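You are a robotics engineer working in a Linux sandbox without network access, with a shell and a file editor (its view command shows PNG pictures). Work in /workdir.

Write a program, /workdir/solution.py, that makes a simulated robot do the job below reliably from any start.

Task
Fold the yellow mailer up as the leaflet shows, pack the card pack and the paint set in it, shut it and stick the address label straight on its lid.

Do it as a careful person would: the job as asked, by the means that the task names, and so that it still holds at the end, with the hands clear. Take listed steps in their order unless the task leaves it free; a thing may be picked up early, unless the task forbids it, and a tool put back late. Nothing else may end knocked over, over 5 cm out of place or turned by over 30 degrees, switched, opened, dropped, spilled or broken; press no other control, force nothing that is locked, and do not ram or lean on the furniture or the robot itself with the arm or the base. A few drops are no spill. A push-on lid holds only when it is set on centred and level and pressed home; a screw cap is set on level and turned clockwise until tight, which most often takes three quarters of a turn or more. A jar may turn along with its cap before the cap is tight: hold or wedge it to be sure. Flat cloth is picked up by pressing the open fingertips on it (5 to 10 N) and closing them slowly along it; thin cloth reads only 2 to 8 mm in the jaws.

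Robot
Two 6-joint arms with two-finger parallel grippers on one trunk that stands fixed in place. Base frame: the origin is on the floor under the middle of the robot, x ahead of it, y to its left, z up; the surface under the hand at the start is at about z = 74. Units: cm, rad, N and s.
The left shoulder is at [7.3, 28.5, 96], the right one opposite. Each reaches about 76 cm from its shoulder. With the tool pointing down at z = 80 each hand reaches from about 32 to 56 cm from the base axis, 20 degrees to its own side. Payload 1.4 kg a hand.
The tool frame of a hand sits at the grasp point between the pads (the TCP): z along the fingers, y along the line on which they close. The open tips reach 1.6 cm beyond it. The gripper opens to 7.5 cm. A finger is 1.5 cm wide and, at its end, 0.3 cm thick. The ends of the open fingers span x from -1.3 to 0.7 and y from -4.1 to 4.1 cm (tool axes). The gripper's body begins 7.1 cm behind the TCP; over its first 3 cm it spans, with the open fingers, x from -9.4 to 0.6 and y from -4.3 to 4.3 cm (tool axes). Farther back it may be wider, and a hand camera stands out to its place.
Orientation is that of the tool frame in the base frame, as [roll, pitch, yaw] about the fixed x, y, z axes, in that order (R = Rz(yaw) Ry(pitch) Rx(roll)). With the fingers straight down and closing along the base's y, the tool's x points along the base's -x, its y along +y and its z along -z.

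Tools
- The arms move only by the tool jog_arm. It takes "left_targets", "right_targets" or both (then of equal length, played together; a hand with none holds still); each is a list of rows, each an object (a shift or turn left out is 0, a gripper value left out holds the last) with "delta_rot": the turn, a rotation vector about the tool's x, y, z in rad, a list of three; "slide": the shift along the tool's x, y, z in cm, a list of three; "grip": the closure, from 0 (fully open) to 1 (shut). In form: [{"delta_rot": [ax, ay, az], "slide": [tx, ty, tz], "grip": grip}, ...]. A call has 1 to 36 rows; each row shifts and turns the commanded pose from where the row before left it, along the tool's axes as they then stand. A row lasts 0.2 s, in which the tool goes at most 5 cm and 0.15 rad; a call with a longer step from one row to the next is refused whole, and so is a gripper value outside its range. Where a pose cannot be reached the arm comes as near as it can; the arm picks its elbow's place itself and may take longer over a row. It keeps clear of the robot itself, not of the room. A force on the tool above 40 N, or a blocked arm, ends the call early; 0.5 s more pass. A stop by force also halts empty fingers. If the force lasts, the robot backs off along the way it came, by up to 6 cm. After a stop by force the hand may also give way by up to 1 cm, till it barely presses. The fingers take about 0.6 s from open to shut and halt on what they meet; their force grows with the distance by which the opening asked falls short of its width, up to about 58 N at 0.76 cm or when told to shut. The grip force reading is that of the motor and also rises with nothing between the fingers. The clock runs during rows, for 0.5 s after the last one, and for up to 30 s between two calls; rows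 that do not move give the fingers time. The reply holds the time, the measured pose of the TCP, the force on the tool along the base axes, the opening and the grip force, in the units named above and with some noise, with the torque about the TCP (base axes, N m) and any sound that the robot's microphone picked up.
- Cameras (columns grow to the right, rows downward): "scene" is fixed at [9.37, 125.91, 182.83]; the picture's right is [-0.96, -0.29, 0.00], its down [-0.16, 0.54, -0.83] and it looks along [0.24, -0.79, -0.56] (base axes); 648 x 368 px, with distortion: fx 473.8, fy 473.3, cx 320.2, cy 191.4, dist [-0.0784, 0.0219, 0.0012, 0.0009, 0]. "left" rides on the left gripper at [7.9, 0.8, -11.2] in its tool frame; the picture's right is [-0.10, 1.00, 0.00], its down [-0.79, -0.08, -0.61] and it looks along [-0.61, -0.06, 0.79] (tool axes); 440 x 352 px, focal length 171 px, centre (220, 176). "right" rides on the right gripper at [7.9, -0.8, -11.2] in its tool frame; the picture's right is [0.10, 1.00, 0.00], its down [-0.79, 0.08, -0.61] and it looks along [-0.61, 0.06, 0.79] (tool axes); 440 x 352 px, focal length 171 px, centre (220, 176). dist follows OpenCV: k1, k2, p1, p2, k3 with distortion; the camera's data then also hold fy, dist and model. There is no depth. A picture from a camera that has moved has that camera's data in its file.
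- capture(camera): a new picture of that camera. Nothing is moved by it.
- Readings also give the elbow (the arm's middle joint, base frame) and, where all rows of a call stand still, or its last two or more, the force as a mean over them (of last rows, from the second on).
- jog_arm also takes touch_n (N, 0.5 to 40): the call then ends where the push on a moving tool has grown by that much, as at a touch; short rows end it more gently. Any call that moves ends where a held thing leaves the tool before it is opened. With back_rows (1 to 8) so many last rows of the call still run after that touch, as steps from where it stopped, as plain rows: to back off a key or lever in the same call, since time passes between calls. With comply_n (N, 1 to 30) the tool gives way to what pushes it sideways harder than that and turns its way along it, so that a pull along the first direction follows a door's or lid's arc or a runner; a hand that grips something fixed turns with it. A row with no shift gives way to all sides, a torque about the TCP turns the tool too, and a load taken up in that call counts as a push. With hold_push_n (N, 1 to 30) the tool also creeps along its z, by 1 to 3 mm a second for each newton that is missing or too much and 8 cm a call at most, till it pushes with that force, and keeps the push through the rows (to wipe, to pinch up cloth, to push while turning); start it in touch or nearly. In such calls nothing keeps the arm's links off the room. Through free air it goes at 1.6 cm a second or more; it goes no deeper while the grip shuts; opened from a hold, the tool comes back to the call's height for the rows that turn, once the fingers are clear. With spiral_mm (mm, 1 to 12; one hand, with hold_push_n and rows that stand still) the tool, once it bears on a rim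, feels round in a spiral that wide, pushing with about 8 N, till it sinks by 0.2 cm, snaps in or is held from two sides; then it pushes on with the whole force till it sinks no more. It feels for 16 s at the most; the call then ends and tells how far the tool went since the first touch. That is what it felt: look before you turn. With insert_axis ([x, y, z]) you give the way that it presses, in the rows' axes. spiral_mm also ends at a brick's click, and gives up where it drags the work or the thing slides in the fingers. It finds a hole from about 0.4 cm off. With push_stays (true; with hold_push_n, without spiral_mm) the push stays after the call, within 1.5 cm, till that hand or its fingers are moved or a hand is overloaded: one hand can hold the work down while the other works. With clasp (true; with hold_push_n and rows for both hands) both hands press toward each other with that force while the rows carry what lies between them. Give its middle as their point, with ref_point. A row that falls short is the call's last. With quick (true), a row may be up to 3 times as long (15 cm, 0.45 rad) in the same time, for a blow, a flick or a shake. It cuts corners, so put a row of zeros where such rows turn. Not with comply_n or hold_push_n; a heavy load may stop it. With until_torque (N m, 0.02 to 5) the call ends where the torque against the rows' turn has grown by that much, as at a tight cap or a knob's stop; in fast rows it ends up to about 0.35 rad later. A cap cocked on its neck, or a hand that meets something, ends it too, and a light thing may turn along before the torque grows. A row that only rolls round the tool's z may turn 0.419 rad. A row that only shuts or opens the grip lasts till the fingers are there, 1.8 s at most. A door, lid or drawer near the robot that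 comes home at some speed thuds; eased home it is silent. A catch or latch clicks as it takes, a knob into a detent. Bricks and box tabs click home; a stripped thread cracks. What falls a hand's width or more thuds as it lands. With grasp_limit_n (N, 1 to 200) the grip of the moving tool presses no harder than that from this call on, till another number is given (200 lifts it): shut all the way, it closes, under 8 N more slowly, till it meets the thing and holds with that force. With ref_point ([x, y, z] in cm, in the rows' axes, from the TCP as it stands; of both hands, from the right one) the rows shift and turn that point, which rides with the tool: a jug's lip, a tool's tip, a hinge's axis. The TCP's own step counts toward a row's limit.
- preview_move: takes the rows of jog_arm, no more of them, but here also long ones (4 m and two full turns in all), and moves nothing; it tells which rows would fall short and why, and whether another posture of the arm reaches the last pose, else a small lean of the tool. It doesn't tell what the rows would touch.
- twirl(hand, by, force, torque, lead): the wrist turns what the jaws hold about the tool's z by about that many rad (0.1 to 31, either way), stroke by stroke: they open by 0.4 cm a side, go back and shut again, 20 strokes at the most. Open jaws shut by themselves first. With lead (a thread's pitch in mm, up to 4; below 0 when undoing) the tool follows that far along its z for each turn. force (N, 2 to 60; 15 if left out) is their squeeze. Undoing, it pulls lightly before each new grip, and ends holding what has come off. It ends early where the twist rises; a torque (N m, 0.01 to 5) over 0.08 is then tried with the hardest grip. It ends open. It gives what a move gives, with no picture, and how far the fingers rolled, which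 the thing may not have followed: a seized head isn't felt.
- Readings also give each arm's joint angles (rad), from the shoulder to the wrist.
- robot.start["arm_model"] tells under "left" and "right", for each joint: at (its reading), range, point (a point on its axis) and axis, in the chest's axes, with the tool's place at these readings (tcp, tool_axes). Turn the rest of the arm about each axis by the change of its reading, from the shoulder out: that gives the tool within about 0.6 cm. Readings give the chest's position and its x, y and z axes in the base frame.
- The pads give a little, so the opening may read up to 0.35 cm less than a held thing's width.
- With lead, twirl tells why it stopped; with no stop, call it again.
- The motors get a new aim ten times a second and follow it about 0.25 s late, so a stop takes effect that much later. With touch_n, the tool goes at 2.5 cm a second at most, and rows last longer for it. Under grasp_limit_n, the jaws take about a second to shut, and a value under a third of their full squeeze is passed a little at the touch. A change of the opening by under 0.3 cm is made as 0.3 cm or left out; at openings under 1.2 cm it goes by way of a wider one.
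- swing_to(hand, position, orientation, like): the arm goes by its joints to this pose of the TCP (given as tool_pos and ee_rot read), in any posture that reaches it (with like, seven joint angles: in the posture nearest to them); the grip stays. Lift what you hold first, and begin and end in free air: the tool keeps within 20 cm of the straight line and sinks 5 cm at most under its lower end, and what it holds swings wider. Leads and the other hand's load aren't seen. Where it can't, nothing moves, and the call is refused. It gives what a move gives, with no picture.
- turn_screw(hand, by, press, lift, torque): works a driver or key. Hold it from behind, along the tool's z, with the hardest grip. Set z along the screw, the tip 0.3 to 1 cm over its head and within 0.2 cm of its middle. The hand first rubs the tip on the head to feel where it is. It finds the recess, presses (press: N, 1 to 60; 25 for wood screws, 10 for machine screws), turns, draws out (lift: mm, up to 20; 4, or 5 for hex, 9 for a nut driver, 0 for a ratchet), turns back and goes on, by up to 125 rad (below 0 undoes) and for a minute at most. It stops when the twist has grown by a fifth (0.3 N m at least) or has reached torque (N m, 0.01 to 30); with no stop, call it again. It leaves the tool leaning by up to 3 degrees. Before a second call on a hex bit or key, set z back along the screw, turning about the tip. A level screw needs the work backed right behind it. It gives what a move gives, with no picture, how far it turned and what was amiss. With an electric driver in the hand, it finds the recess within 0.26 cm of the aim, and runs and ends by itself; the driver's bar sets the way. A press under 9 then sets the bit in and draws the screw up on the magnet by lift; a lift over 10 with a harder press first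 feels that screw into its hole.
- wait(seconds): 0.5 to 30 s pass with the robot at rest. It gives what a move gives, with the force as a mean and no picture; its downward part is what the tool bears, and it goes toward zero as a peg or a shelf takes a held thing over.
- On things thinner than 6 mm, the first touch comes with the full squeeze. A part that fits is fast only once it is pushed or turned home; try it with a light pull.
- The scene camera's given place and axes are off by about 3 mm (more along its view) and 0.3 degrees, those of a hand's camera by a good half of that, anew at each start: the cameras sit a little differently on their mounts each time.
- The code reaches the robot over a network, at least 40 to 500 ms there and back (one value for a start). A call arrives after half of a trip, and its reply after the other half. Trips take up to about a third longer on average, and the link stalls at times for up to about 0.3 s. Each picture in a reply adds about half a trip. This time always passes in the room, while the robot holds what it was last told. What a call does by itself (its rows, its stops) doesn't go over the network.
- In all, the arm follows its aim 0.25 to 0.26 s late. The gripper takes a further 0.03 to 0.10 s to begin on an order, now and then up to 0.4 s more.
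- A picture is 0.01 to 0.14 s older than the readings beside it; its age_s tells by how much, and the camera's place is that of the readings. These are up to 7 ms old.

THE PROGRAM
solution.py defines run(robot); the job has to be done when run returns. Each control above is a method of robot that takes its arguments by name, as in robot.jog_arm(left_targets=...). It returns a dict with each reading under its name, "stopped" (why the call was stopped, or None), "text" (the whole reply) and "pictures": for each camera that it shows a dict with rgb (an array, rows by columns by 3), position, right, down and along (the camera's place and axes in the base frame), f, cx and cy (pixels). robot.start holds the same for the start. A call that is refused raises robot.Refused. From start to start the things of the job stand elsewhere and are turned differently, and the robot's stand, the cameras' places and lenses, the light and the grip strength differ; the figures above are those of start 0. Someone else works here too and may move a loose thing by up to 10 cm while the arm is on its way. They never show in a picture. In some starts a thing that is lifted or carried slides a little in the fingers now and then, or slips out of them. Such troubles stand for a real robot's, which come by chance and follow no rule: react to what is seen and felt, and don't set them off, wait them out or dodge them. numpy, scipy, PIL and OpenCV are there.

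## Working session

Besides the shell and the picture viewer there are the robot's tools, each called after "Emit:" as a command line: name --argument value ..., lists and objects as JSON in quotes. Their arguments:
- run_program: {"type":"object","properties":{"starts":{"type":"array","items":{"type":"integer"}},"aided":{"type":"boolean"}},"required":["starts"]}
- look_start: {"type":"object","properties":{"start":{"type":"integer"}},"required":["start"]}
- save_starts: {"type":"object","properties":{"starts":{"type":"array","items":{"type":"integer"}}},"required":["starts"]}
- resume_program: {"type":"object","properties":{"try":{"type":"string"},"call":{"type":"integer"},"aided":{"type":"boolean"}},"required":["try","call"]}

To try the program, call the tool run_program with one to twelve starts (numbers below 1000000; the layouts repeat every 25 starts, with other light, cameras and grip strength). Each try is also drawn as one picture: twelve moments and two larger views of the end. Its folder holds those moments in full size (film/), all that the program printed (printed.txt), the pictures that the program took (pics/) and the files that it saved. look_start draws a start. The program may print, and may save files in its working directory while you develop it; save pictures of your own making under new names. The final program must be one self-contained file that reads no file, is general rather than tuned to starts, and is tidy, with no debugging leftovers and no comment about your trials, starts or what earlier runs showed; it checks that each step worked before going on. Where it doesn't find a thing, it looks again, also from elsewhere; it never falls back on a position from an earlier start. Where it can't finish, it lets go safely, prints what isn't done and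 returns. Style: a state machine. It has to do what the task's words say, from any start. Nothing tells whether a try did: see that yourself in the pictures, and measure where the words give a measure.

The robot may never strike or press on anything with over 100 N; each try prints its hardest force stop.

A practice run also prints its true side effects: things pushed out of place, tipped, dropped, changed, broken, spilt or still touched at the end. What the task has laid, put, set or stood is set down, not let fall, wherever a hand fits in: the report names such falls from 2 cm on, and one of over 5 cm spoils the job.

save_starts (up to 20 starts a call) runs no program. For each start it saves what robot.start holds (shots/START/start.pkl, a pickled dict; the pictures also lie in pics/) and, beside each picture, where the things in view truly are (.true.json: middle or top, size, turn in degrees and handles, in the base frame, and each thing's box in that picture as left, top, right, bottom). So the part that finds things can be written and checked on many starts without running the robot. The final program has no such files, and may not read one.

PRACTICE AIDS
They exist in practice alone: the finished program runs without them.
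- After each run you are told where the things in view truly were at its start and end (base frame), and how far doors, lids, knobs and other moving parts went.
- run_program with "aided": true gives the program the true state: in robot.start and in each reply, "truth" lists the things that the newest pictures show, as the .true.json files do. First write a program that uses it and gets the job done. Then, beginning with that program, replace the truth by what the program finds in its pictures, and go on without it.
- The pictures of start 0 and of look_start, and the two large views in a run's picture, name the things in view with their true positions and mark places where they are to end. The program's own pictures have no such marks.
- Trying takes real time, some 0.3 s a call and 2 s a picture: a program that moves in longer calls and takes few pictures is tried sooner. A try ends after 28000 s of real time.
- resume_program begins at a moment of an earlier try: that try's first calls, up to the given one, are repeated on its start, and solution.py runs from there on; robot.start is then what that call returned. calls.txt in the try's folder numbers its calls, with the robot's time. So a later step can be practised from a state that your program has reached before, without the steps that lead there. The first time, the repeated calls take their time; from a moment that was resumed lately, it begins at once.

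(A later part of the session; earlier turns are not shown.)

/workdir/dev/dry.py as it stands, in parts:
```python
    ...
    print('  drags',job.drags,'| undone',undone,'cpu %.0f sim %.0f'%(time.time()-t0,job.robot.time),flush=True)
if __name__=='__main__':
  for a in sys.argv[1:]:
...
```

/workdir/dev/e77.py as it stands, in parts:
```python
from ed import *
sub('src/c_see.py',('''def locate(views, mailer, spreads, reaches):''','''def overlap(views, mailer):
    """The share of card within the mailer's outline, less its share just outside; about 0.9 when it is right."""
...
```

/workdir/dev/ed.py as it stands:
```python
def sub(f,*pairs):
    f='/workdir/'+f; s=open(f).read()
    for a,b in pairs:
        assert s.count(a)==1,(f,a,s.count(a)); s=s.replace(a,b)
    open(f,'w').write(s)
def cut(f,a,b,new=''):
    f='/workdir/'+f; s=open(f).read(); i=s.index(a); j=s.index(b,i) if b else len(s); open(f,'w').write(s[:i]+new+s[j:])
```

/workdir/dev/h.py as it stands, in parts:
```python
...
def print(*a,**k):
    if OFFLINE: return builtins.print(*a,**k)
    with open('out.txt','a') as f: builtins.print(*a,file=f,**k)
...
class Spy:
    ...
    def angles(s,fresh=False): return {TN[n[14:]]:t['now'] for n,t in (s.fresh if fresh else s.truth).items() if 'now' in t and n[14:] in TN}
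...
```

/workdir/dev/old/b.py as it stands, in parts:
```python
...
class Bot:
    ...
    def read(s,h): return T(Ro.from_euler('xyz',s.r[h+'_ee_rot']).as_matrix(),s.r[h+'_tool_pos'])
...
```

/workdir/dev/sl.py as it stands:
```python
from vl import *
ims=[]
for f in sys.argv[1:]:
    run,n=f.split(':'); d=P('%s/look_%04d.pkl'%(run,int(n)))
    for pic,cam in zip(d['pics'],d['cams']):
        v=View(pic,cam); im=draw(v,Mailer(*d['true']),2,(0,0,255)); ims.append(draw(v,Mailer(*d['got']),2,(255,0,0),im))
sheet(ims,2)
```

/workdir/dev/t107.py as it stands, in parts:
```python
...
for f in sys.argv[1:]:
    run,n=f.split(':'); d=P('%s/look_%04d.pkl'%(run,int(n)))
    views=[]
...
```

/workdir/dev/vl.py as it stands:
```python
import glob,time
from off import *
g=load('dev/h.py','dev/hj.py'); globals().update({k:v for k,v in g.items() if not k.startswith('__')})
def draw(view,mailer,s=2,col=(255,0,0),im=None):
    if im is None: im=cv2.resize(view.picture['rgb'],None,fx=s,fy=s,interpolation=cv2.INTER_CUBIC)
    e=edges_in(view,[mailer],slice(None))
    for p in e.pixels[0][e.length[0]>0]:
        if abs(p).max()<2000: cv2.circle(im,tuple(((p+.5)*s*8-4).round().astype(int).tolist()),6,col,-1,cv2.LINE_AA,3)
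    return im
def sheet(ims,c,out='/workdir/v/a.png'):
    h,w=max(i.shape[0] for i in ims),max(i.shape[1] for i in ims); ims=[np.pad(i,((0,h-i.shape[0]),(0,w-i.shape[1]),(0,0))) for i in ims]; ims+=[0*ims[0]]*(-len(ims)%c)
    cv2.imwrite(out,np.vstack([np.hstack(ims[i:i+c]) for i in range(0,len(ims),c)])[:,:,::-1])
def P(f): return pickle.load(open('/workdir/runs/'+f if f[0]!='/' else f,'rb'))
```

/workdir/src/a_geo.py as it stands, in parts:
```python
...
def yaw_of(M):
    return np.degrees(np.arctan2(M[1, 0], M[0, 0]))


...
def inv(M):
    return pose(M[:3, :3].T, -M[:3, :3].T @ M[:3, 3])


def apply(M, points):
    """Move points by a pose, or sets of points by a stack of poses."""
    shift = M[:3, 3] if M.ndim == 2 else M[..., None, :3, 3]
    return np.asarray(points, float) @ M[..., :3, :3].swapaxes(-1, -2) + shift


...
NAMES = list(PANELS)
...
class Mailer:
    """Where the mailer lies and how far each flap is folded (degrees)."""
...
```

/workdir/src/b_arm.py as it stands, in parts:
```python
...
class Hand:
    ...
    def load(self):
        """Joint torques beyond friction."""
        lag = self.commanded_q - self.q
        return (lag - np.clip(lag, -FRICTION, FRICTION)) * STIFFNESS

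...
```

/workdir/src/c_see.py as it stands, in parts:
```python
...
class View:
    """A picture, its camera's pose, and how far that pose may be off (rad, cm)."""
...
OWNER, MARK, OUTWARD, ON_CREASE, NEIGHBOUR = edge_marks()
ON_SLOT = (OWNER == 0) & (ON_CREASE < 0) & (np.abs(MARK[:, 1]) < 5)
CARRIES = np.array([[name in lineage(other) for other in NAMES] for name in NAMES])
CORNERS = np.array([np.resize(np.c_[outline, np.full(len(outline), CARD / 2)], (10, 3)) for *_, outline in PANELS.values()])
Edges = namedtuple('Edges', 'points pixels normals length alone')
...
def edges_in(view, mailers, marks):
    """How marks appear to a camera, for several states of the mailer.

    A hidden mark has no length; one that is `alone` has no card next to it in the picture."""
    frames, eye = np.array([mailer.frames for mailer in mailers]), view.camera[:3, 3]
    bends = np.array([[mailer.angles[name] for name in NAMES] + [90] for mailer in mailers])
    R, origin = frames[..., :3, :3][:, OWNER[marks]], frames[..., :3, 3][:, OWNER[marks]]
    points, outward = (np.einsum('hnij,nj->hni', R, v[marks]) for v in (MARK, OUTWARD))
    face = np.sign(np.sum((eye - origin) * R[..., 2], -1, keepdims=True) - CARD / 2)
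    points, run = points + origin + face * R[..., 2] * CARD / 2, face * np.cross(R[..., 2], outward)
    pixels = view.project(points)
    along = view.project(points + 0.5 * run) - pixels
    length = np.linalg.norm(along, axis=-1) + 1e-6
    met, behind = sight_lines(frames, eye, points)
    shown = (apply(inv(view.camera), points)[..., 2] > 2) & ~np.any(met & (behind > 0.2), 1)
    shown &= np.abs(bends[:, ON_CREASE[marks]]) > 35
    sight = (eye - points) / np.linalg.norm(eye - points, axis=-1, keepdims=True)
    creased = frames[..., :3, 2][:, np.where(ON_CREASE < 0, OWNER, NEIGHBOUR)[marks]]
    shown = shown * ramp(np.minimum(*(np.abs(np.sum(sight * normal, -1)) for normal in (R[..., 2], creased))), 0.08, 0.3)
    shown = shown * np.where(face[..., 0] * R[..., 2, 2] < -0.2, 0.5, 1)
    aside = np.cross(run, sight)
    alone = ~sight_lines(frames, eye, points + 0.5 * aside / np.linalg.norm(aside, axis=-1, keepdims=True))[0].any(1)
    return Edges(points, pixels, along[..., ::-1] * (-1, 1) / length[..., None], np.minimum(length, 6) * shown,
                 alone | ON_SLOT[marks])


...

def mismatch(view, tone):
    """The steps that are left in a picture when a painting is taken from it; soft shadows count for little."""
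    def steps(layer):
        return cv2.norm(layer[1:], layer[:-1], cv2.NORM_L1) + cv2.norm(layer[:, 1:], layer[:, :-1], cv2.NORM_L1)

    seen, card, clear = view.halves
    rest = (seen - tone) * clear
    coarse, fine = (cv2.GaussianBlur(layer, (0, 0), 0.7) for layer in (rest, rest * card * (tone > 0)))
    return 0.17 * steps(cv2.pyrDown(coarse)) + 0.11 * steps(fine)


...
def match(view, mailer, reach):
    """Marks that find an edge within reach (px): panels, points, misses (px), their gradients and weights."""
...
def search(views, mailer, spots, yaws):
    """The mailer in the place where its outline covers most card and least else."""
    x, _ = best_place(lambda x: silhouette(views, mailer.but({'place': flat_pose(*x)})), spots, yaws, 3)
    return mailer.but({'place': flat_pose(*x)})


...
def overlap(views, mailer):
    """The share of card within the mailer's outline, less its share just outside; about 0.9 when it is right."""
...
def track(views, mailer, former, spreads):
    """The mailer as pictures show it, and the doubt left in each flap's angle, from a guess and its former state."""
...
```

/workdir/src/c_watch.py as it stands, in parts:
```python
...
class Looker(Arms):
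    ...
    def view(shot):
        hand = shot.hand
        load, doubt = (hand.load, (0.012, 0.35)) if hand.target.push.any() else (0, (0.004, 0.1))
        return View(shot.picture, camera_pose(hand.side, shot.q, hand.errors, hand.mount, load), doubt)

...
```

```bash
cd /workdir; W=190 dev/part 077_start106 "CK.*fold the right wing" | head -40; cd dev; python3 sl.py 077_start97:585 077_start106:666
```

```text
== CK 650 fold the right wing t=1020 Rfe=90 fr=90 Li=88 Lr=92 Lo=90 Ro=90 Rr=81 Lbe=90 Lfe=90 Ri=98 Rbe=90 ba=89
 > sweep a flap round right ((0.6/0.2, 0, -30), (1, 4), 156) cost 2.2 k5 li/finger1:1.5 trunk/link8:6.5
  best [ 1.9 -0.4 -0.4 -0.4 -0.4] left xy -8.8 0.3 yaw -90 tilt 55 other:-0.4 fr/finger7:1.5
 > hold the mailer down left xy -8.8 2.2 yaw -90 tilt 48 cost 0.8 k1 Lw/finger12:2.1 table/cam:3.7
#651 r [24.9 -12.1 19.5] F0,1,-1 o0.36 
#652 l [-8.7 1.2 9.5] F1,-1,1 o3.00 
 LOOK #654 fit 0.10 off 0.27 0.07 0.3° |  | ERR  
#655 l [-8.9 3.5 2.6] F-1,-1,1 o3.00 
#656 l [-8.7 3.3 1.5] F1,-1,15 o1.26 
 > sweep a flap round right ((0.2/0.4, 0, -90), (1, 4), 156) cost 2.2 k5 li/finger0:1.4 j6:3.4
#657 r [11.5 9.3 16.7] F-1,-5,-0 o0.00 
 LOOK #659 fit -0.02 off 0.95 0.19 -0.5° |  | ERR  
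#660 r [5.3 7.8 12.7] F2,-4,0 o0.00 Li=86 Rw=66 Lr=94 ba=91 b -1.3 0.3 0.5 3° t4 
#662 r [9.6 2.1 17.3] F0,-0,-1 o0.00 Rw=46 b -0.6 -1.0 -0.1 -4° 
 LOOK #664 fit -0.20 off 0.44 -0.08 -1.4° | Rw=46 | ERR Rw 93>89(46) ?Rw10 
#665 r [15.1 -1.9 12.6] F-0,3,-0 o0.00 b -0.4 0.1 -0.1 2° 
 LOOK #666 fit -0.11 -0.20 off 0.01 0.08 -1.0° | Rw=46 | ERR Rw 93>84(46) ?Rw16 
#667 r [18.4 -2.8 11.9] F-0,0,-0 o0.00 
 LOOK #668 fit -0.09 off 0.04 0.30 -2.0° | Rw=46 | ERR Rw 93>55(46) 
 > sweep a flap round right ((0.4/0.2, 0, -90), (1, 4), 156) cost 2.2 k5 li/finger0:1.6 j6:2.5
 > sweep a flap round right ((0.6/0.4, 0, 60), (1, 4), 156) cost 2.3 k1 tu/finger12:1.6 trunk/link8:6.5
#669 r [12.6 4.9 16.6] F1,-3,-1 o0.00 b -0.0 -0.3 -0.1 2° 
 LOOK #671 fit 0.11 off -0.05 0.04 -0.8° | Rw=46 | ERR  
#672 r [4.3 6.6 12.7] F2,-5,-0 o0.00 Rw=165 li=-6 ba=88 b -0.4 0.6 0.2 5° t1 
#674 r [10.6 2.2 17.5] F-0,0,-2 o0.00 Rw=90 li=-1 b -0.4 0.6 -0.1 5° 
 LOOK #676 fit 0.09 off 0.16 0.23 -2.2° | Rw=90 | ERR Rw 93>83(90) 
#677 l [-9.3 0.8 9.1] F-1,0,-1 o2.98 b -0.3 -0.2 -0.1 2° 
== CK 677 fold the left wing t=1068 Rfe=90 fr=90 Li=86 Lr=93 Lo=90 Ro=90 Rr=81 Lbe=90 Lfe=90 Ri=98 Rbe=90 ba=89 Rw=90
```

View /workdir/v/a.png

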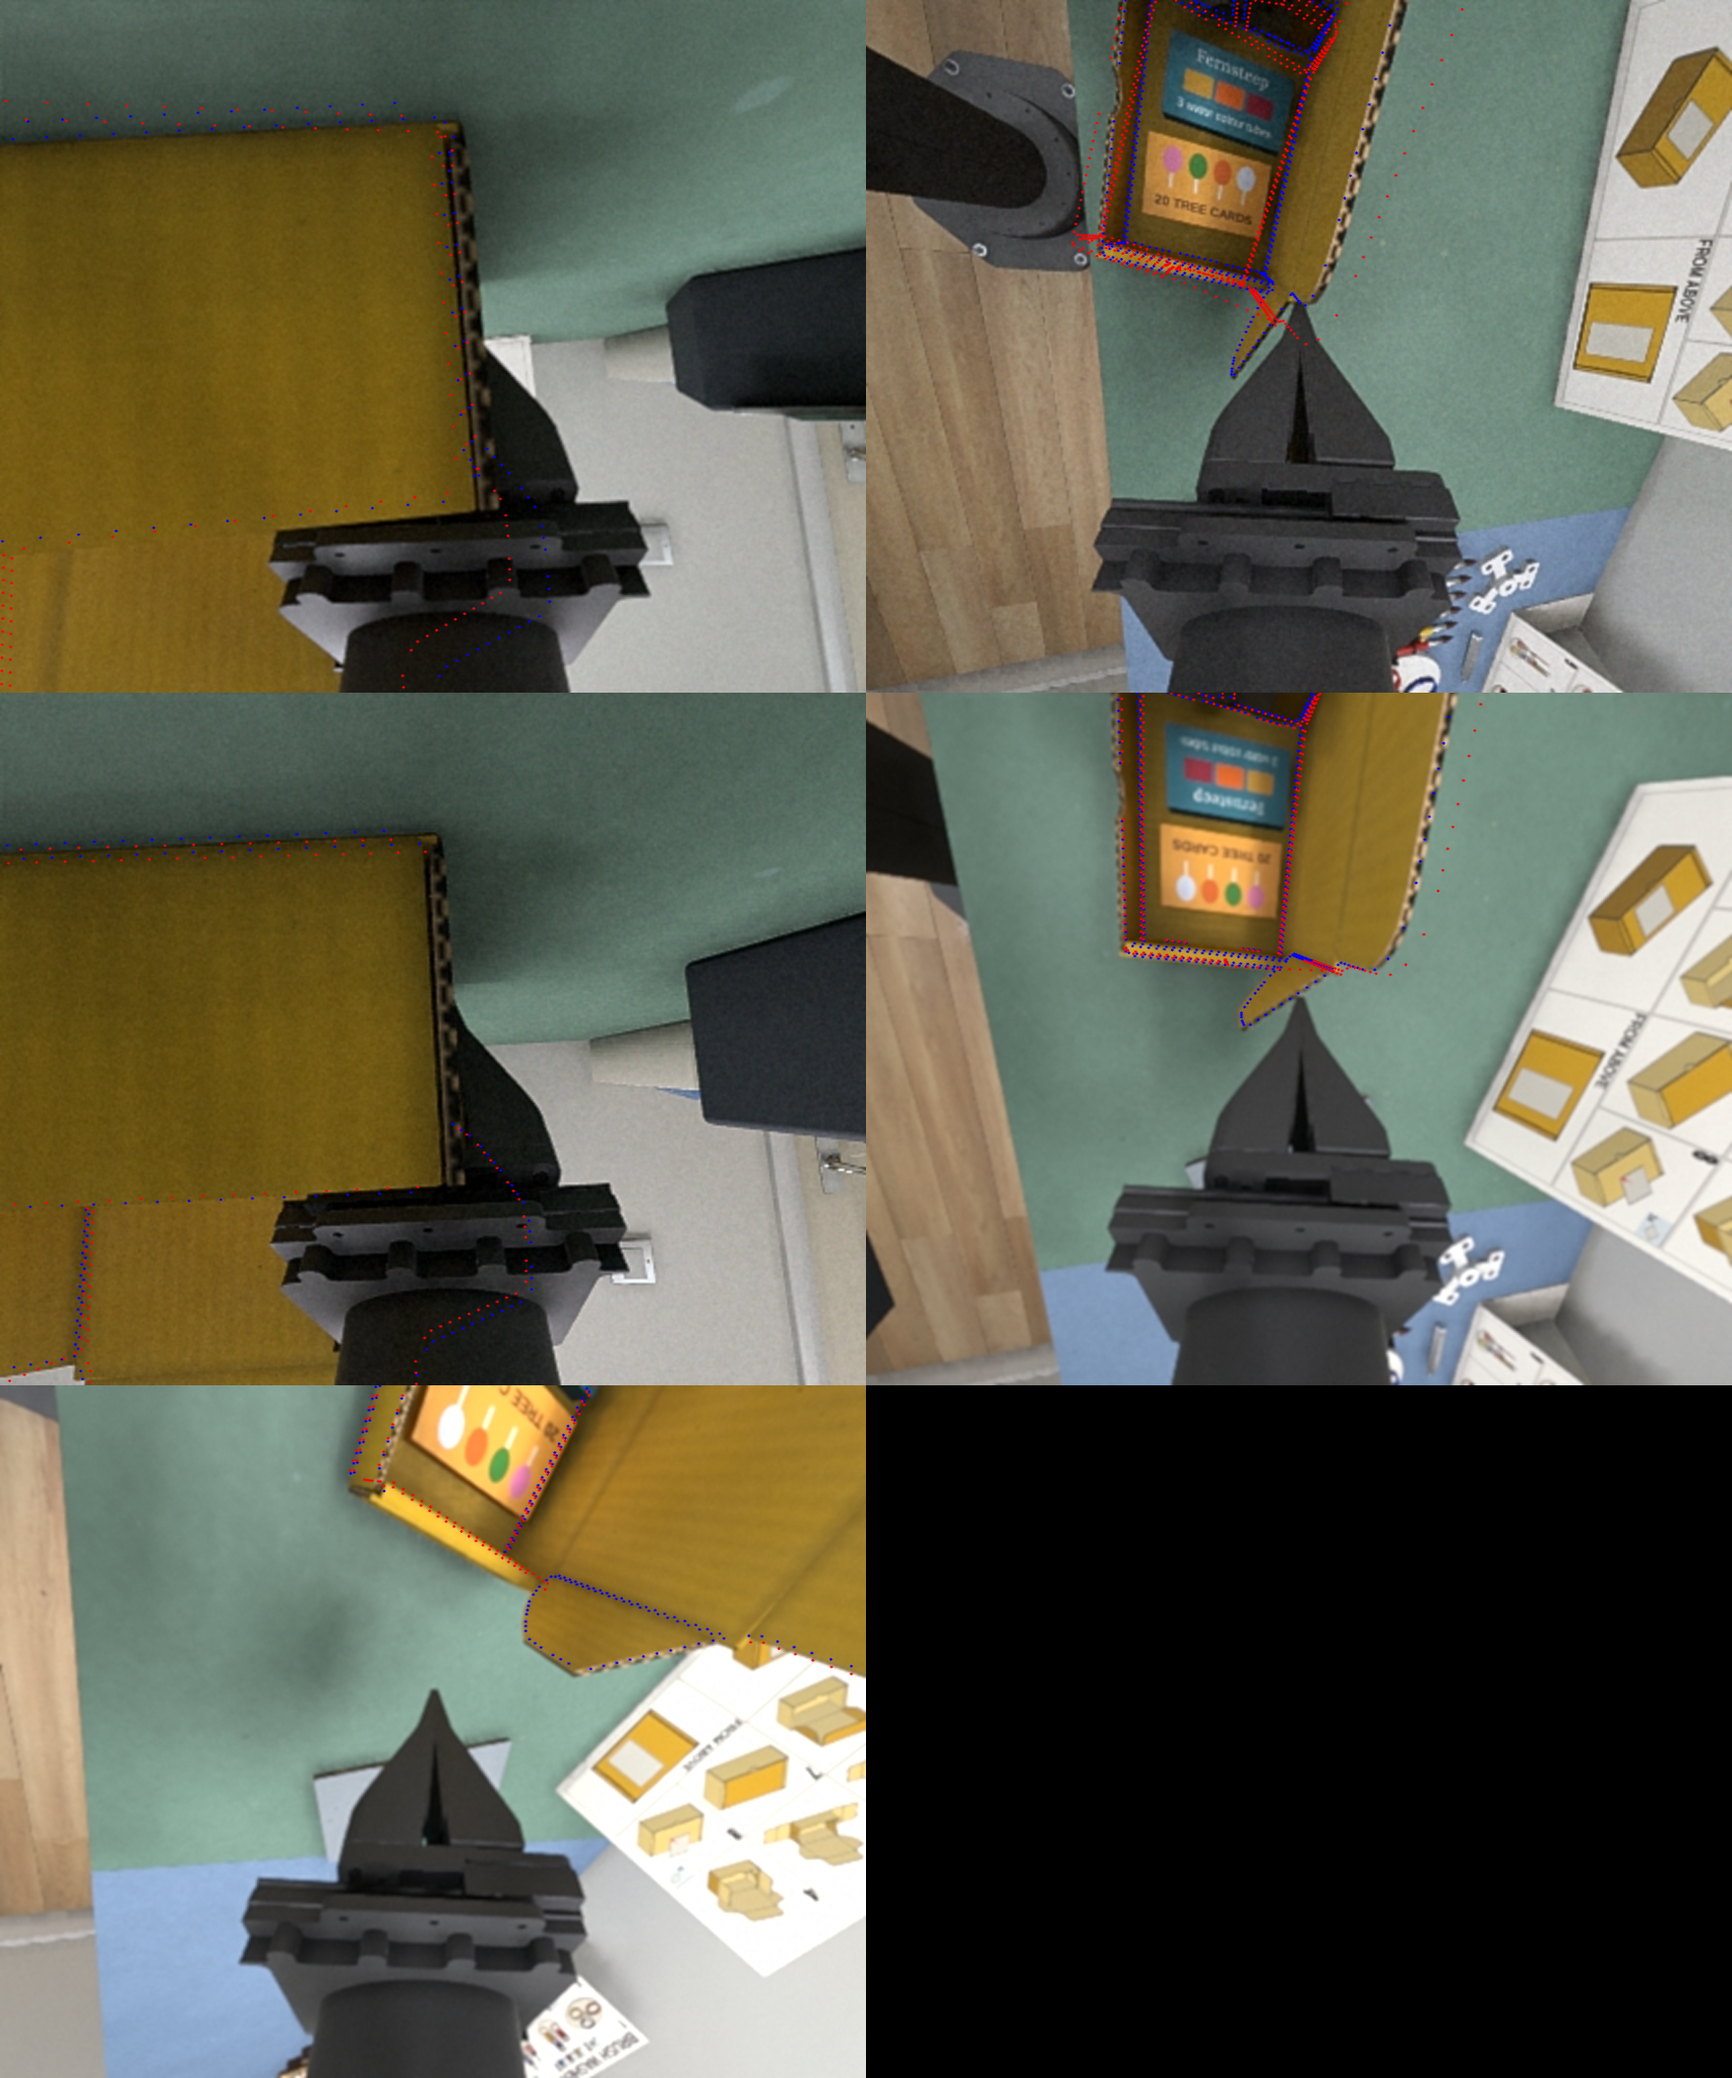

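```bash
cd /workdir; python3 - <<'E'
import re,glob
for f in sorted(glob.glob('runs/07[67]_*/out.txt')):
    L=open(f).read().split('\n'); st=''; out=[]; stance=None; off=''
    for i,l in enumerate(L):
        if l.startswith('== CK'): st=l
        if 'wing t=' not in st: continue
        m=re.search(r'> sweep a flap round (\w)\w+ \(\((.*?)\)',l)
        if m: stance=m[1]+' '+m[2].replace(', 0,','')
        m=re.search(r'LOOK.*off (\S+) (\S+)',l)
        if m: off=m[1]+','+m[2]
        m=re.match(r'#\d+ \d+s [lr] \[(\S+) +(\S+) +(\S+) *\] m\[(.*?)\].*? o0\.0\d (.*)',l)
        if m and stance and abs(float(m[1]))<6.5 and 11<float(m[3])<14.5:
            w=re.search(r'[RL]w=(\d+)',m[5]); li=re.search(r'li=(-?\d+)',m[5]); out.append('%s off %s>%s%s'%(stance,off,w and w[1],'' if not li else '/'+li[1])); stance=None
    print(f[5:17],' | '.join(out))
E
sed -n 175,240p src/a_geo.py
```

```text
076_start80/ r 0.2/0.4 -90 off 0.93,0.02>144/-8 | r 0.2/0.0 -90 off 0.01,-0.04>172 | l 0.6/-0.6 30 off 0.37,0.03>172/-8
076_start84/ r 0.6/0.4 -30 off -0.05,-0.15>172/-8 | l 0.2/-0.4 90 off -0.90,0.03>159/-8
076_start85/ r 0.2/0.4 -90 off 0.70,-0.05>154/-9 | l 0.6/-0.6 0 off 0.24,-0.03>125/-10 | l 0.6/-0.4 -60 off 0.11,0.02>172/-10
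076_start87/ r 0.6/0.4 -60 off -0.24,-0.13>167/-8 | l 0.2/-0.4 90 off -0.07,-0.02>171/-7
076_start88/ r 0.2/0.4 -90 off 0.58,0.06>157/-8
076_start89/ r 0.2/0.4 -90 off 0.85,0.19>67 | r 0.2/0.2 -90 off 0.02,0.01>171/-6 | l 0.4/-0.6 -60 off 0.25,0.07>160/-8
076_start90/ 
076_start91/ r 0.2/0.4 -90 off 0.68,0.22>155/-8 | r 0.2/0.2 -90 off 0.03,0.24>172 | l 0.6/-0.6 30 off 0.27,0.06>170/-7
076_start92/ r 0.6/0.4 -30 off -0.06,-0.16>172/-8 | l 0.2/-0.4 90 off 0.37,-0.06>165/-6
076_start93/ r 0.2/0.4 -90 off 0.80,0.11>118/-8 | r 0.2/0.4 -90 off -0.02,0.07>172/-7 | l 0.6/-0.6 0 off 0.14,-0.08>172/-8
076_start94/ r 0.6/0.4 -60 off 0.01,-0.21>63 | r 0.4/0.4 90 off 0.03,0.02>165/-5 | l 0.2/-0.4 90 off -0.74,0.02>158/-7
076_start95/ r 0.2/0.4 -90 off 0.56,0.19>165/-7 | l 0.6/-0.6 0 off 0.16,0.05>168/-8
077_start100 r 0.2/0.4 -90 off 0.81,-0.06>155/-8 | l 0.4/-0.2 60 off 0.25,-0.12>168/-7
077_start101 r 0.6/0.4 -30 off -0.20,-0.11>168/-8 | l 0.4/-0.4 90 off 0.07,0.06>172/-7
077_start102 r 0.2/0.4 -90 off 0.73,0.12>155/-8 | l 0.6/-0.2 60 off 0.20,-0.03>171/-6
077_start103 r 0.6/0.4 -90 off -0.21,0.03>172/-7 | l 0.6/-0.6 0 off 0.05,-0.08>158/-8
077_start104 r 0.6/0.4 -90 off -0.02,-0.23>172/-7 | l 0.4/-0.4 60 off 0.15,0.00>172/-8
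077_start105 r 0.2/0.4 -90 off 0.86,0.06>158/-7 | l 0.4/-0.2 60 off 0.26,-0.10>166/-7
077_start106 r 0.2/0.4 -90 off 0.95,0.19>66 | r 0.6/0.4 60 off -0.05,0.04>165/-6 | l 0.4/-0.2 60 off 0.30,-0.07>170/-7
077_start107 r 0.2/0.4 -90 off 0.88,0.09>151/-7 | r 0.2/0.2 -90 off 0.15,-0.18>172/-8 | l 0.4/-0.2 60 off 0.25,-0.09>172/-8
077_start96/ r 0.4/0.2 -60 off -0.16,-0.06>163/-7 | l 0.2/-0.4 90 off -0.92,0.07>163/-7
077_start97/ r 0.2/0.4 -90 off -0.10,0.05>19/5 | r 0.4/0.2 -90 off 0.08,-0.24>170/-7 | l 0.6/-0.4 30 off 0.22,-0.03>172/-8
077_start98/ r 0.2/0.4 -90 off 0.71,0.16>143/-8 | r 0.2/0.0 -90 off -0.04,-0.00>172 | l 0.6/-0.2 60 off 0.12,-0.00>165/-7
077_start99/ r 0.6/0.4 -30 off -0.25,-0.08>171/-7 | l 0.4/-0.4 90 off 0.04,-0.04>172/-7


def torques(side, q, force, point, moment=(0, 0, 0)):
    """Joint torques (N m) that exert a force at a point, and a moment."""
    _, places, axes = chain(side, q)
    return np.sum(axes * (np.cross((point - places) / 100, force) + moment), axis=1)


def weight_torques(side, q):
    M, P, axes = chain(side, q)
    centres = np.array([(P[1] + P[2]) / 2, (P[2] + P[3]) / 2, P[3], P[4], apply(M, (-4, 0, -9))])
    weights = vec(1.3, 1.0, 0.45, 0.4, 0.9) * 0.098
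    carried = np.array([[1, 1, 1, 1, 1], [1, 1, 1, 1, 1], [0, 1, 1, 1, 1],
                        [0, 0, 0, 1, 1], [0, 0, 0, 0, 1], [0, 0, 0, 0, 1]]) * weights
    lever = carried @ centres - carried.sum(1)[:, None] * P
    return axes[:, 1] * lever[:, 0] - axes[:, 0] * lever[:, 1]


def true_pose(side, q, errors, load=0.0):
    """Where the tool is. The errors: joint offsets, camera mount, stand, sag (six of each)."""
    middle = pose(None, (37, 0, TABLE))
    M = chain(side, q + errors[:6] + errors[18:24] * (weight_torques(side, q) - load))[0]
    return middle @ twist(errors[12:18]) @ inv(middle) @ M


# Balls (x, y, z, radius) that cover one finger and the rest of a hand.
FINGER = np.array([[0, .2, .3, .45], [-1, .2, 0, .4], [0, .4, -1.5, .6], [-2, .4, -1.6, .5],
                   [0, .6, -3.2, .7], [-3, .6, -3.2, .7], [-1.5, .7, -3.5, .7],
                   [-.3, .9, -5.2, 1], [-3, .9, -5.3, 1], [-5.6, .9, -5.3, 1],
                   [-.5, 1.1, -7, 1.1], [-4.4, 1.1, -7, 1.1], [-8.3, 1.1, -7, 1.1]])
BODY = np.array([[x, y, -8.8, 1.8] for x in (-1.1, -4.4, -7.7) for y in (-2.6, 0, 2.6)]
                + [[-4.4, 0, -12.5, 3.5], [7.9, 1, -11.5, 2], [7.9, -1, -11.5, 2],
                   [4.8, 0, -12, 1.3], [2, 0, -12, 1.3]])


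HAND_BALLS = np.vstack([FINGER, FINGER * (1, -1, 1, 1), BODY])
JAW_TRAVEL = np.repeat([Y / 2, -Y / 2, 0 * Y], (len(FINGER), len(FINGER), len(BODY)), axis=0)
RADII = np.r_[HAND_BALLS[:, 3], 5.6, 3.8, 3.8, 4.5, 4.3, 4.8, 4.0, 4.5, 3.0]
FINGERS = 2 * len(FINGER)


def arm_balls(side, M, opening):
    """Centres of the balls that cover a hand, its wrist and its forearm; last come the elbow and the shoulder."""
    _, places, axes = chain(side, inverse(side, M)[0])
    shoulder, elbow, pitch, wrist = np.moveaxis(places[..., 1:5, :], -2, 0)
    up, back = side * axes[..., 4, :], (elbow - pitch) / np.linalg.norm(FORE)
    links = [wrist + 3 * up, wrist - 2.5 * up, pitch - 3 * side * axes[..., 3, :], pitch,
             (pitch + wrist) / 2 + 4 * up, pitch + 6 * back, pitch + 12 * back, elbow, shoulder]
    hand = apply(M, HAND_BALLS[:, :3] + np.multiply.outer(opening, JAW_TRAVEL))
    return np.concatenate([hand, np.stack(links, -2)], -2)


def own_gap(balls):
    """How far a hand is from its own upper arm."""
    upper, hand = balls[..., -2:-1, :] - balls[..., -1:, :], balls[..., :len(HAND_BALLS), :] - balls[..., -1:, :]
    along = np.clip(np.sum(hand * upper, -1, keepdims=True) / UPPER ** 2, 0, 1)
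    return np.min(np.linalg.norm(hand - along * upper, axis=-1) - HAND_BALLS[:, 3], -1) - 4.6


# ---------------------------------------------------------------- the mailer
# Its frame: origin on the table under the middle of the base, X to the right,
# Y toward the lid. Flaps that come in pairs are keyed (name, +1 or -1 along X).

CARD = 0.3
```

```bash
cd /workdir/dev; cat > ev7.py <<'E'
"ev7.py part variants..."
from vl import *
import re,random
def select():
    S=[]; random.seed(1)
    for f in sorted(glob.glob('/workdir/runs/07[67]_*/out.txt')):
        st=''
        for l in open(f):
            if l.startswith('== CK'): st=' '.join(l.split('t=')[0].split()[3:])
            if l.startswith(' LOOK') and 'TILT' not in l:
                e=[m for m in re.findall(r'(\w+) (-?\d+)>(-?\d+)\((-?\d+)\)',l.split('ERR')[1]) if abs(int(m[2])-int(m[3]))>14]
                heel=('wing' in st or 'second' in st) and 'make' not in st
                r=random.random()
                if e or '077' in f and (heel and r<.55 or r<.14): S.append((f[:-7]+'look_%04d.pkl'%int(l.split()[1][1:]),st,bool(e)))
    return S
_mm=g['mismatch']
def one(f,var):
    d=P(f); views=[]; prior=Mailer(*d['prior']); T=Mailer(*d['true'])
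    for pic,cam,dk,cl,db in zip(d['pics'],d['cams'],d['dark'],d['clear'],d['doubts']):
        v=View(pic,cam,db); v.dark=dk.astype(np.float32); v.clear=cl.astype(np.float32)
        c=apply(inv(prior.place),cam[:3,3]); heel=db[0]>.01 and c[2]<7 and c[1]<-9 and abs(abs(c[0])-9)<2.5
        if not(heel and 'd' in var): views.append(v)
    w=float(var.split(':')[1])
    def mm(view,tone):
        _,card,clear=view.halves
        return _mm(view,tone)+(w*float(np.sum(cv2.erode(np.abs(card-(tone>0))*clear,np.ones((3,3))))) if w else 0)
    g['mismatch']=mm
    m,doubts=track(views,prior,Mailer(prior.place,d['former']),d['spreads'])
    D=inv(T.place)@m.place
    return dict(dropped=len(views)<len(d['pics']),off=(D[0,3],D[1,3],yaw_of(D)),err={n:(m.angles[n]-T.angles[n],doubts[NAMES.index(n)]) for n in d['known'] if d['spreads'][NAMES.index(n)]>3},ov=overlap(views,m),nv=len(d['pics']))
if __name__=='__main__':
    part=int(sys.argv[1]); S=select()
    for var in sys.argv[2:]:
        R={f:(st,e,one(f,var)) for f,st,e in S[part::2]}; pickle.dump(R,open('/tmp/ev7_%s_%d.pkl'%(var,part),'wb'))
E
cat > ev7s.py <<'E'
import pickle,sys,numpy as np
L=lambda v:{**pickle.load(open('/tmp/ev7_%s_0.pkl'%v,'rb')),**pickle.load(open('/tmp/ev7_%s_1.pkl'%v,'rb'))}
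H={f for f,(_,_,r) in L('d:0').items() if r['dropped']}
for v in sys.argv[1:]:
    R=L(v)
    for nm,keys in(('heel',H),('rest',set(R)-H)):
        off=np.array([R[f][2]['off'] for f in keys]); E=np.array([e for f in keys for e in R[f][2]['err'].values()]); ov=[R[f][2]['ov'] for f in keys]
        print(v,nm,len(keys),'pos q50/90/99',np.quantile(np.hypot(off[:,0],off[:,1]),[.5,.9,.99]).round(2),'yaw',np.quantile(abs(off[:,2]),[.5,.9,.99]).round(1),'ang',np.quantile(abs(E[:,0]),[.5,.9]).round(1),'>10:',(abs(E[:,0])>10).sum(),'>20:',(abs(E[:,0])>20).sum(),'>20 silent:',((abs(E[:,0])>20)&(E[:,1]<9)).sum(),'doubt',(E[:,1]>=9).sum(),'ov',np.sort(ov)[:3].round(2))
E
(timeout 575 python3 ev7.py 0 d:0 a:0 d:0.02 & timeout 575 python3 ev7.py 1 d:0 a:0 d:0.02; wait); python3 ev7s.py d:0 a:0 d:0.02
```

```text
d:0 heel 125 pos q50/90/99 [0.3  0.92 1.37] yaw [0.5 1.7 4.1] ang [ 1.8 14.3] >10: 38 >20: 9 >20 silent: 6 doubt 23 ov [0.41 0.57 0.6 ]
d:0 rest 177 pos q50/90/99 [0.17 0.3  0.53] yaw [0.3 0.8 1.5] ang [ 1.4 10.9] >10: 48 >20: 12 >20 silent: 8 doubt 11 ov [0.83 0.83 0.83]
a:0 heel 125 pos q50/90/99 [0.25 0.74 1.31] yaw [0.4 1.  4.6] ang [ 1.8 14.6] >10: 39 >20: 9 >20 silent: 5 doubt 23 ov [0.53 0.65 0.78]
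a:0 rest 177 pos q50/90/99 [0.17 0.3  0.53] yaw [0.3 0.8 1.5] ang [ 1.4 10.9] >10: 48 >20: 12 >20 silent: 8 doubt 11 ov [0.83 0.83 0.83]
d:0.02 heel 125 pos q50/90/99 [0.3  0.92 1.3 ] yaw [0.5 1.7 4. ] ang [ 1.8 14.3] >10: 38 >20: 8 >20 silent: 6 doubt 23 ov [0.56 0.57 0.6 ]
d:0.02 rest 177 pos q50/90/99 [0.17 0.3  0.53] yaw [0.3 0.8 1.5] ang [ 1.4 10.1] >10: 44 >20: 11 >20 silent: 7 doubt 10 ov [0.83 0.83 0.83]
```

```bash
cd /workdir/dev; sed -i 's/draw(v,Mailer(\*d\[.true.\]),2,/draw(v,Mailer(*d["true"]),1.5,/; s/draw(v,Mailer(\*d\[.got.\]),2,/draw(v,Mailer(*d["got"]),1.5,/' sl.py; python3 sl.py 077_start106:659 077_start97:597; python3 - <<'E'
import pickle,numpy as np
L=lambda v:{**pickle.load(open('/tmp/ev7_%s_0.pkl'%v,'rb')),**pickle.load(open('/tmp/ev7_%s_1.pkl'%v,'rb'))}
A,D=L('a:0'),L('d:0')
for f in A:
    a,d=A[f][2],D[f][2]
    if max(np.hypot(*a['off'][:2]),np.hypot(*d['off'][:2]))>.65: print(f[14:-4],A[f][0],np.round(a['off'],2),np.round(d['off'],2),a['nv'])
E
```

```text
076_start89/look_0797 fold the right wing [1.49 0.36 0.07] [0.11 0.1  0.6 ] 2
077_start100/look_0576 fold the left wing [-0.01  0.81 -0.25] [-0.04  1.   -0.23] 2
077_start102/look_0522 roll the second side wall over [-0.26 -0.02  1.08] [-0.34  0.82 -1.23] 2
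077_start102/look_0618 fold the right wing [ 0.73  0.12 -0.17] [ 0.9   0.18 -0.16] 2
077_start104/look_0690 fold the left wing [-0.15  0.97  0.12] [-0.21  1.08  0.28] 2
077_start106/look_0666 fold the right wing [ 0.01  0.08 -0.98] [0.38 1.39 4.59] 3
077_start106/look_0691 fold the left wing [0.04 1.08 0.11] [0.02 1.21 0.22] 2
077_start107/look_0580 fold the right wing [ 0.88  0.09 -0.25] [ 1.    0.09 -0.26] 2
077_start107/look_0608 fold the left wing [-0.04  0.83 -0.04] [-0.06  0.87 -0.24] 2
077_start96/look_0642 fold the left wing [-0.92  0.07 -0.04] [-1.06  0.03 -0.15] 2
077_start97/look_0587 fold the right wing [ 0.26 -0.51 -5.25] [0.09 1.39 3.98] 3
077_start98/look_0590 fold the right wing [0.07 0.65 2.55] [0.04 0.98 2.03] 2
076_start93/look_0594 fold the right wing [1.24 0.09 0.41] [-0.14  0.27  2.04] 2
077_start100/look_0561 fold the right wing [0.27 0.27 2.66] [0.15 0.9  1.56] 2
077_start102/look_0623 fold the right wing [ 1.31  0.2  -1.  ] [0.09 0.44 1.24] 2
077_start102/look_0638 fold the left wing [ 0.01  0.41 -0.73] [0.39 0.6  2.64] 2
077_start105/look_0560 fold the left wing [0.06 1.04 0.1 ] [0.09 1.11 0.86] 2
077_start106/look_0571 roll the second side wall over [-0.22  0.22 -0.1 ] [-0.21  0.71 -1.09] 2
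077_start106/look_0664 fold the right wing [ 0.44 -0.08 -1.37] [ 1.3   0.17 -1.34] 2
077_start107/look_0585 fold the right wing [0.25 0.48 2.33] [0.32 0.8  2.99] 2
077_start107/look_0593 fold the right wing [0.29 0.38 0.99] [0.22 0.83 0.06] 2
077_start96/look_0513 roll the second side wall over [0.19 0.3  0.37] [0.18 0.64 0.94] 2
077_start97/look_0585 fold the right wing [ 0.55 -0.74 -6.61] [ 0.33 -1.05 -4.2 ] 2
077_start97/look_0597 fold the right wing [0.18 1.07 0.41] [ 0.11  1.02 -0.2 ] 2
077_start98/look_0494 roll the second side wall over [-0.23  0.03  0.26] [-0.26  0.64 -0.81] 2
077_start98/look_0585 fold the right wing [ 0.71  0.16 -0.05] [0.84 0.13 0.51] 2
077_start99/look_0574 fold the left wing [-0.17  0.67 -0.44] [-0.24  0.72 -1.08] 2
```

View /workdir/v/a.png

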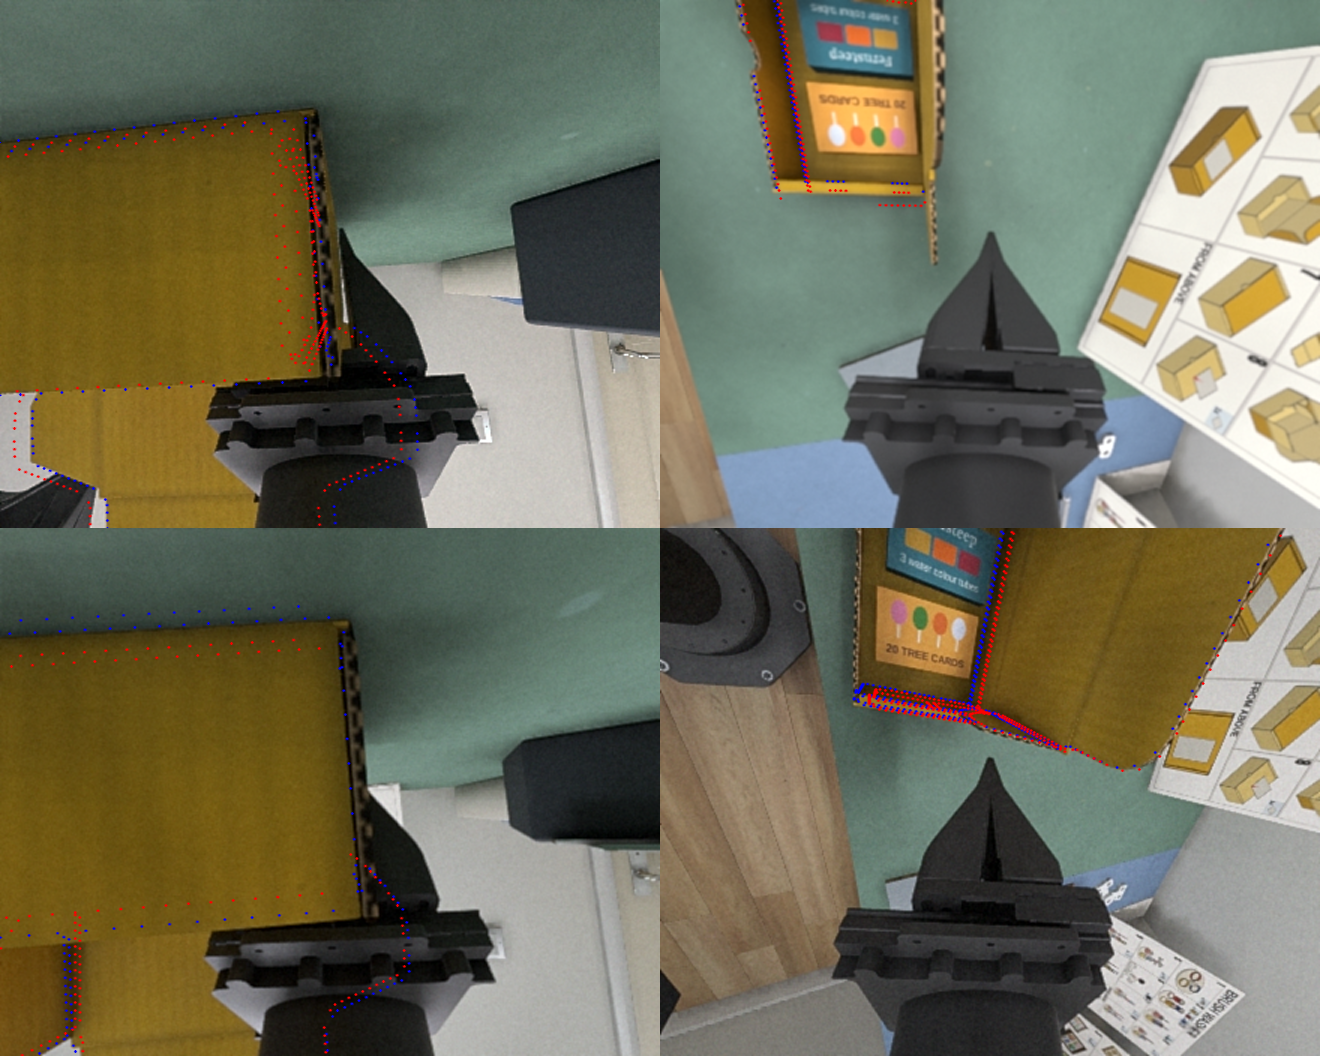

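```bash
cd /workdir/dev; python3 - <<'E'
from ed import *
sub('src/c_see.py',("ON_SLOT = (OWNER == 0) & (ON_CREASE < 0) & (np.abs(MARK[:, 1]) < 5)\n","ON_SLOT = (OWNER == 0) & (ON_CREASE < 0) & (np.abs(MARK[:, 1]) < 5)\nRIM_OVER = ON_SLOT * np.where(MARK[:, 0] > 0, NAMES.index(('rim', 1)), NAMES.index(('rim', -1)))\n"),
("    shown &= np.abs(bends[:, ON_CREASE[marks]]) > 35\n","    shown &= (np.abs(bends[:, ON_CREASE[marks]]) > 35) & (bends[:, RIM_OVER[marks]] < 60)\n"))
E
sed -n 240,285p ../src/a_geo.py; (timeout 575 python3 ev7.py 0 a:0.0 a:0.04 a:0.1 a:0.25 & timeout 575 python3 ev7.py 1 a:0.0 a:0.04 a:0.1 a:0.25; wait); python3 ev7s.py a:0.0 a:0.04 a:0.1 a:0.25
```

```text
def mirrored(half):
    return half + [(-x, y) for x, y in half[::-1]]


def mailer_panels():
    """name: (parent, middle of the crease, direction away from it, outline)."""
    panels = {
        'base': (None, (0, 0), (0, 1), mirrored([(9.32, -5.91), (9.32, 5.91)])),
        'front': ('base', (0, -5.91), (0, -1), mirrored([(8.99, -11.95), (8.99, -5.91)])),
        'back': ('base', (0, 5.91), (0, 1), mirrored([(8.99, 5.91), (8.99, 11.97)])),
        'lid': ('back', (0, 11.97), (0, 1), mirrored([(8.22, 11.97), (8.22, 23.46)])),
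        'tuck': ('lid', (0, 23.46), (0, 1), mirrored(
            [(7.75, 23.46), (7.75, 27), (7.5, 27.9), (6.7, 28.65), (5.6, 28.95)]))}
    ear = [(8.99, 6.15), (14.5, 6.15), (14.5, 10.15), (12.3, 11.65), (8.99, 11.85)]
    pairs = {
        'front ear': ('front', (8.99, -9), [(x, -y) for x, y in ear[::-1]]),
        'back ear': ('back', (8.99, 9), ear),
        'wing': ('lid', (8.22, 18.5), [(8.22, 12.05), (9.5, 12.6), (11, 13.7), (12.4, 15.5), (13.4, 17.1),
                                       (13.45, 19), (13.3, 21.1), (8.22, 22.9)]),
        'outer': ('base', (9.32, 0), [(9.32, -5.95), (15.44, -5.95), (15.44, 5.95), (9.32, 5.95)]),
        'rim': ('outer', (15.44, 0), [(15.44, -5.65), (16.11, -5.65), (16.11, 5.65), (15.44, 5.65)]),
        'inner': ('rim', (16.11, 0), [(16.11, -5.65), (22, -5.35), (22, 5.35), (16.11, 5.65)])}
    for s in (1, -1):
        for name, (parent, (x, y), outline) in pairs.items():
            panels[name, s] = ((parent, s) if parent in pairs else parent, (s * x, y), (s, 0),
                               [(s * a, b) for a, b in outline[::s]])
    return {name: (parent, vec(*crease, CARD / 2), vec(*away, 0), np.array(outline, float))
            for name, (parent, crease, away, outline) in panels.items()}


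PANELS = mailer_panels()
NAMES = list(PANELS)
CREASES = np.array([pose(np.column_stack([np.cross(away, Z), away, Z]), crease) for _, crease, away, _ in PANELS.values()])
UNCREASE = np.linalg.inv(CREASES)


def edge_lines(outline):
    """Outward normal and offset of each edge of a convex outline, padded to ten."""
    along = np.roll(outline, -1, 0) - outline
    normals = along[:, ::-1] * (1, -1) / np.linalg.norm(along, axis=1)[:, None]
    return np.resize(np.c_[normals, -np.sum(outline * normals, 1)], (10, 3))


EDGE_LINES = np.array([edge_lines(panel[3]) for panel in PANELS.values()])

a:0.0 heel 125 pos q50/90/99 [0.23 0.65 1.37] yaw [0.4 1.  5.3] ang [ 1.8 14.6] >10: 39 >20: 9 >20 silent: 5 doubt 22 ov [0.53 0.77 0.78]
a:0.0 rest 177 pos q50/90/99 [0.17 0.29 0.52] yaw [0.3 0.7 1.5] ang [ 1.4 14. ] >10: 48 >20: 12 >20 silent: 8 doubt 11 ov [0.83 0.83 0.83]
a:0.04 heel 125 pos q50/90/99 [0.23 0.65 1.37] yaw [0.4 1.  5.3] ang [ 1.8 14.5] >10: 38 >20: 8 >20 silent: 6 doubt 19 ov [0.53 0.77 0.78]
a:0.04 rest 177 pos q50/90/99 [0.17 0.3  0.52] yaw [0.3 0.7 1.5] ang [ 1.4 10.5] >10: 45 >20: 11 >20 silent: 7 doubt 9 ov [0.83 0.83 0.83]
a:0.1 heel 125 pos q50/90/99 [0.23 0.65 1.37] yaw [0.4 0.9 5.2] ang [ 1.8 14.4] >10: 40 >20: 7 >20 silent: 6 doubt 19 ov [0.53 0.77 0.78]
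a:0.1 rest 177 pos q50/90/99 [0.17 0.3  0.52] yaw [0.3 0.7 1.5] ang [ 1.4 10.5] >10: 45 >20: 11 >20 silent: 7 doubt 9 ov [0.83 0.83 0.83]
a:0.25 heel 125 pos q50/90/99 [0.23 0.65 1.37] yaw [0.4 0.9 5.3] ang [ 1.8 14.5] >10: 43 >20: 7 >20 silent: 6 doubt 18 ov [0.53 0.77 0.79]
a:0.25 rest 177 pos q50/90/99 [0.17 0.3  0.52] yaw [0.3 0.7 1.5] ang [ 1.5 10.5] >10: 45 >20: 11 >20 silent: 7 doubt 10 ov [0.83 0.83 0.83]
```

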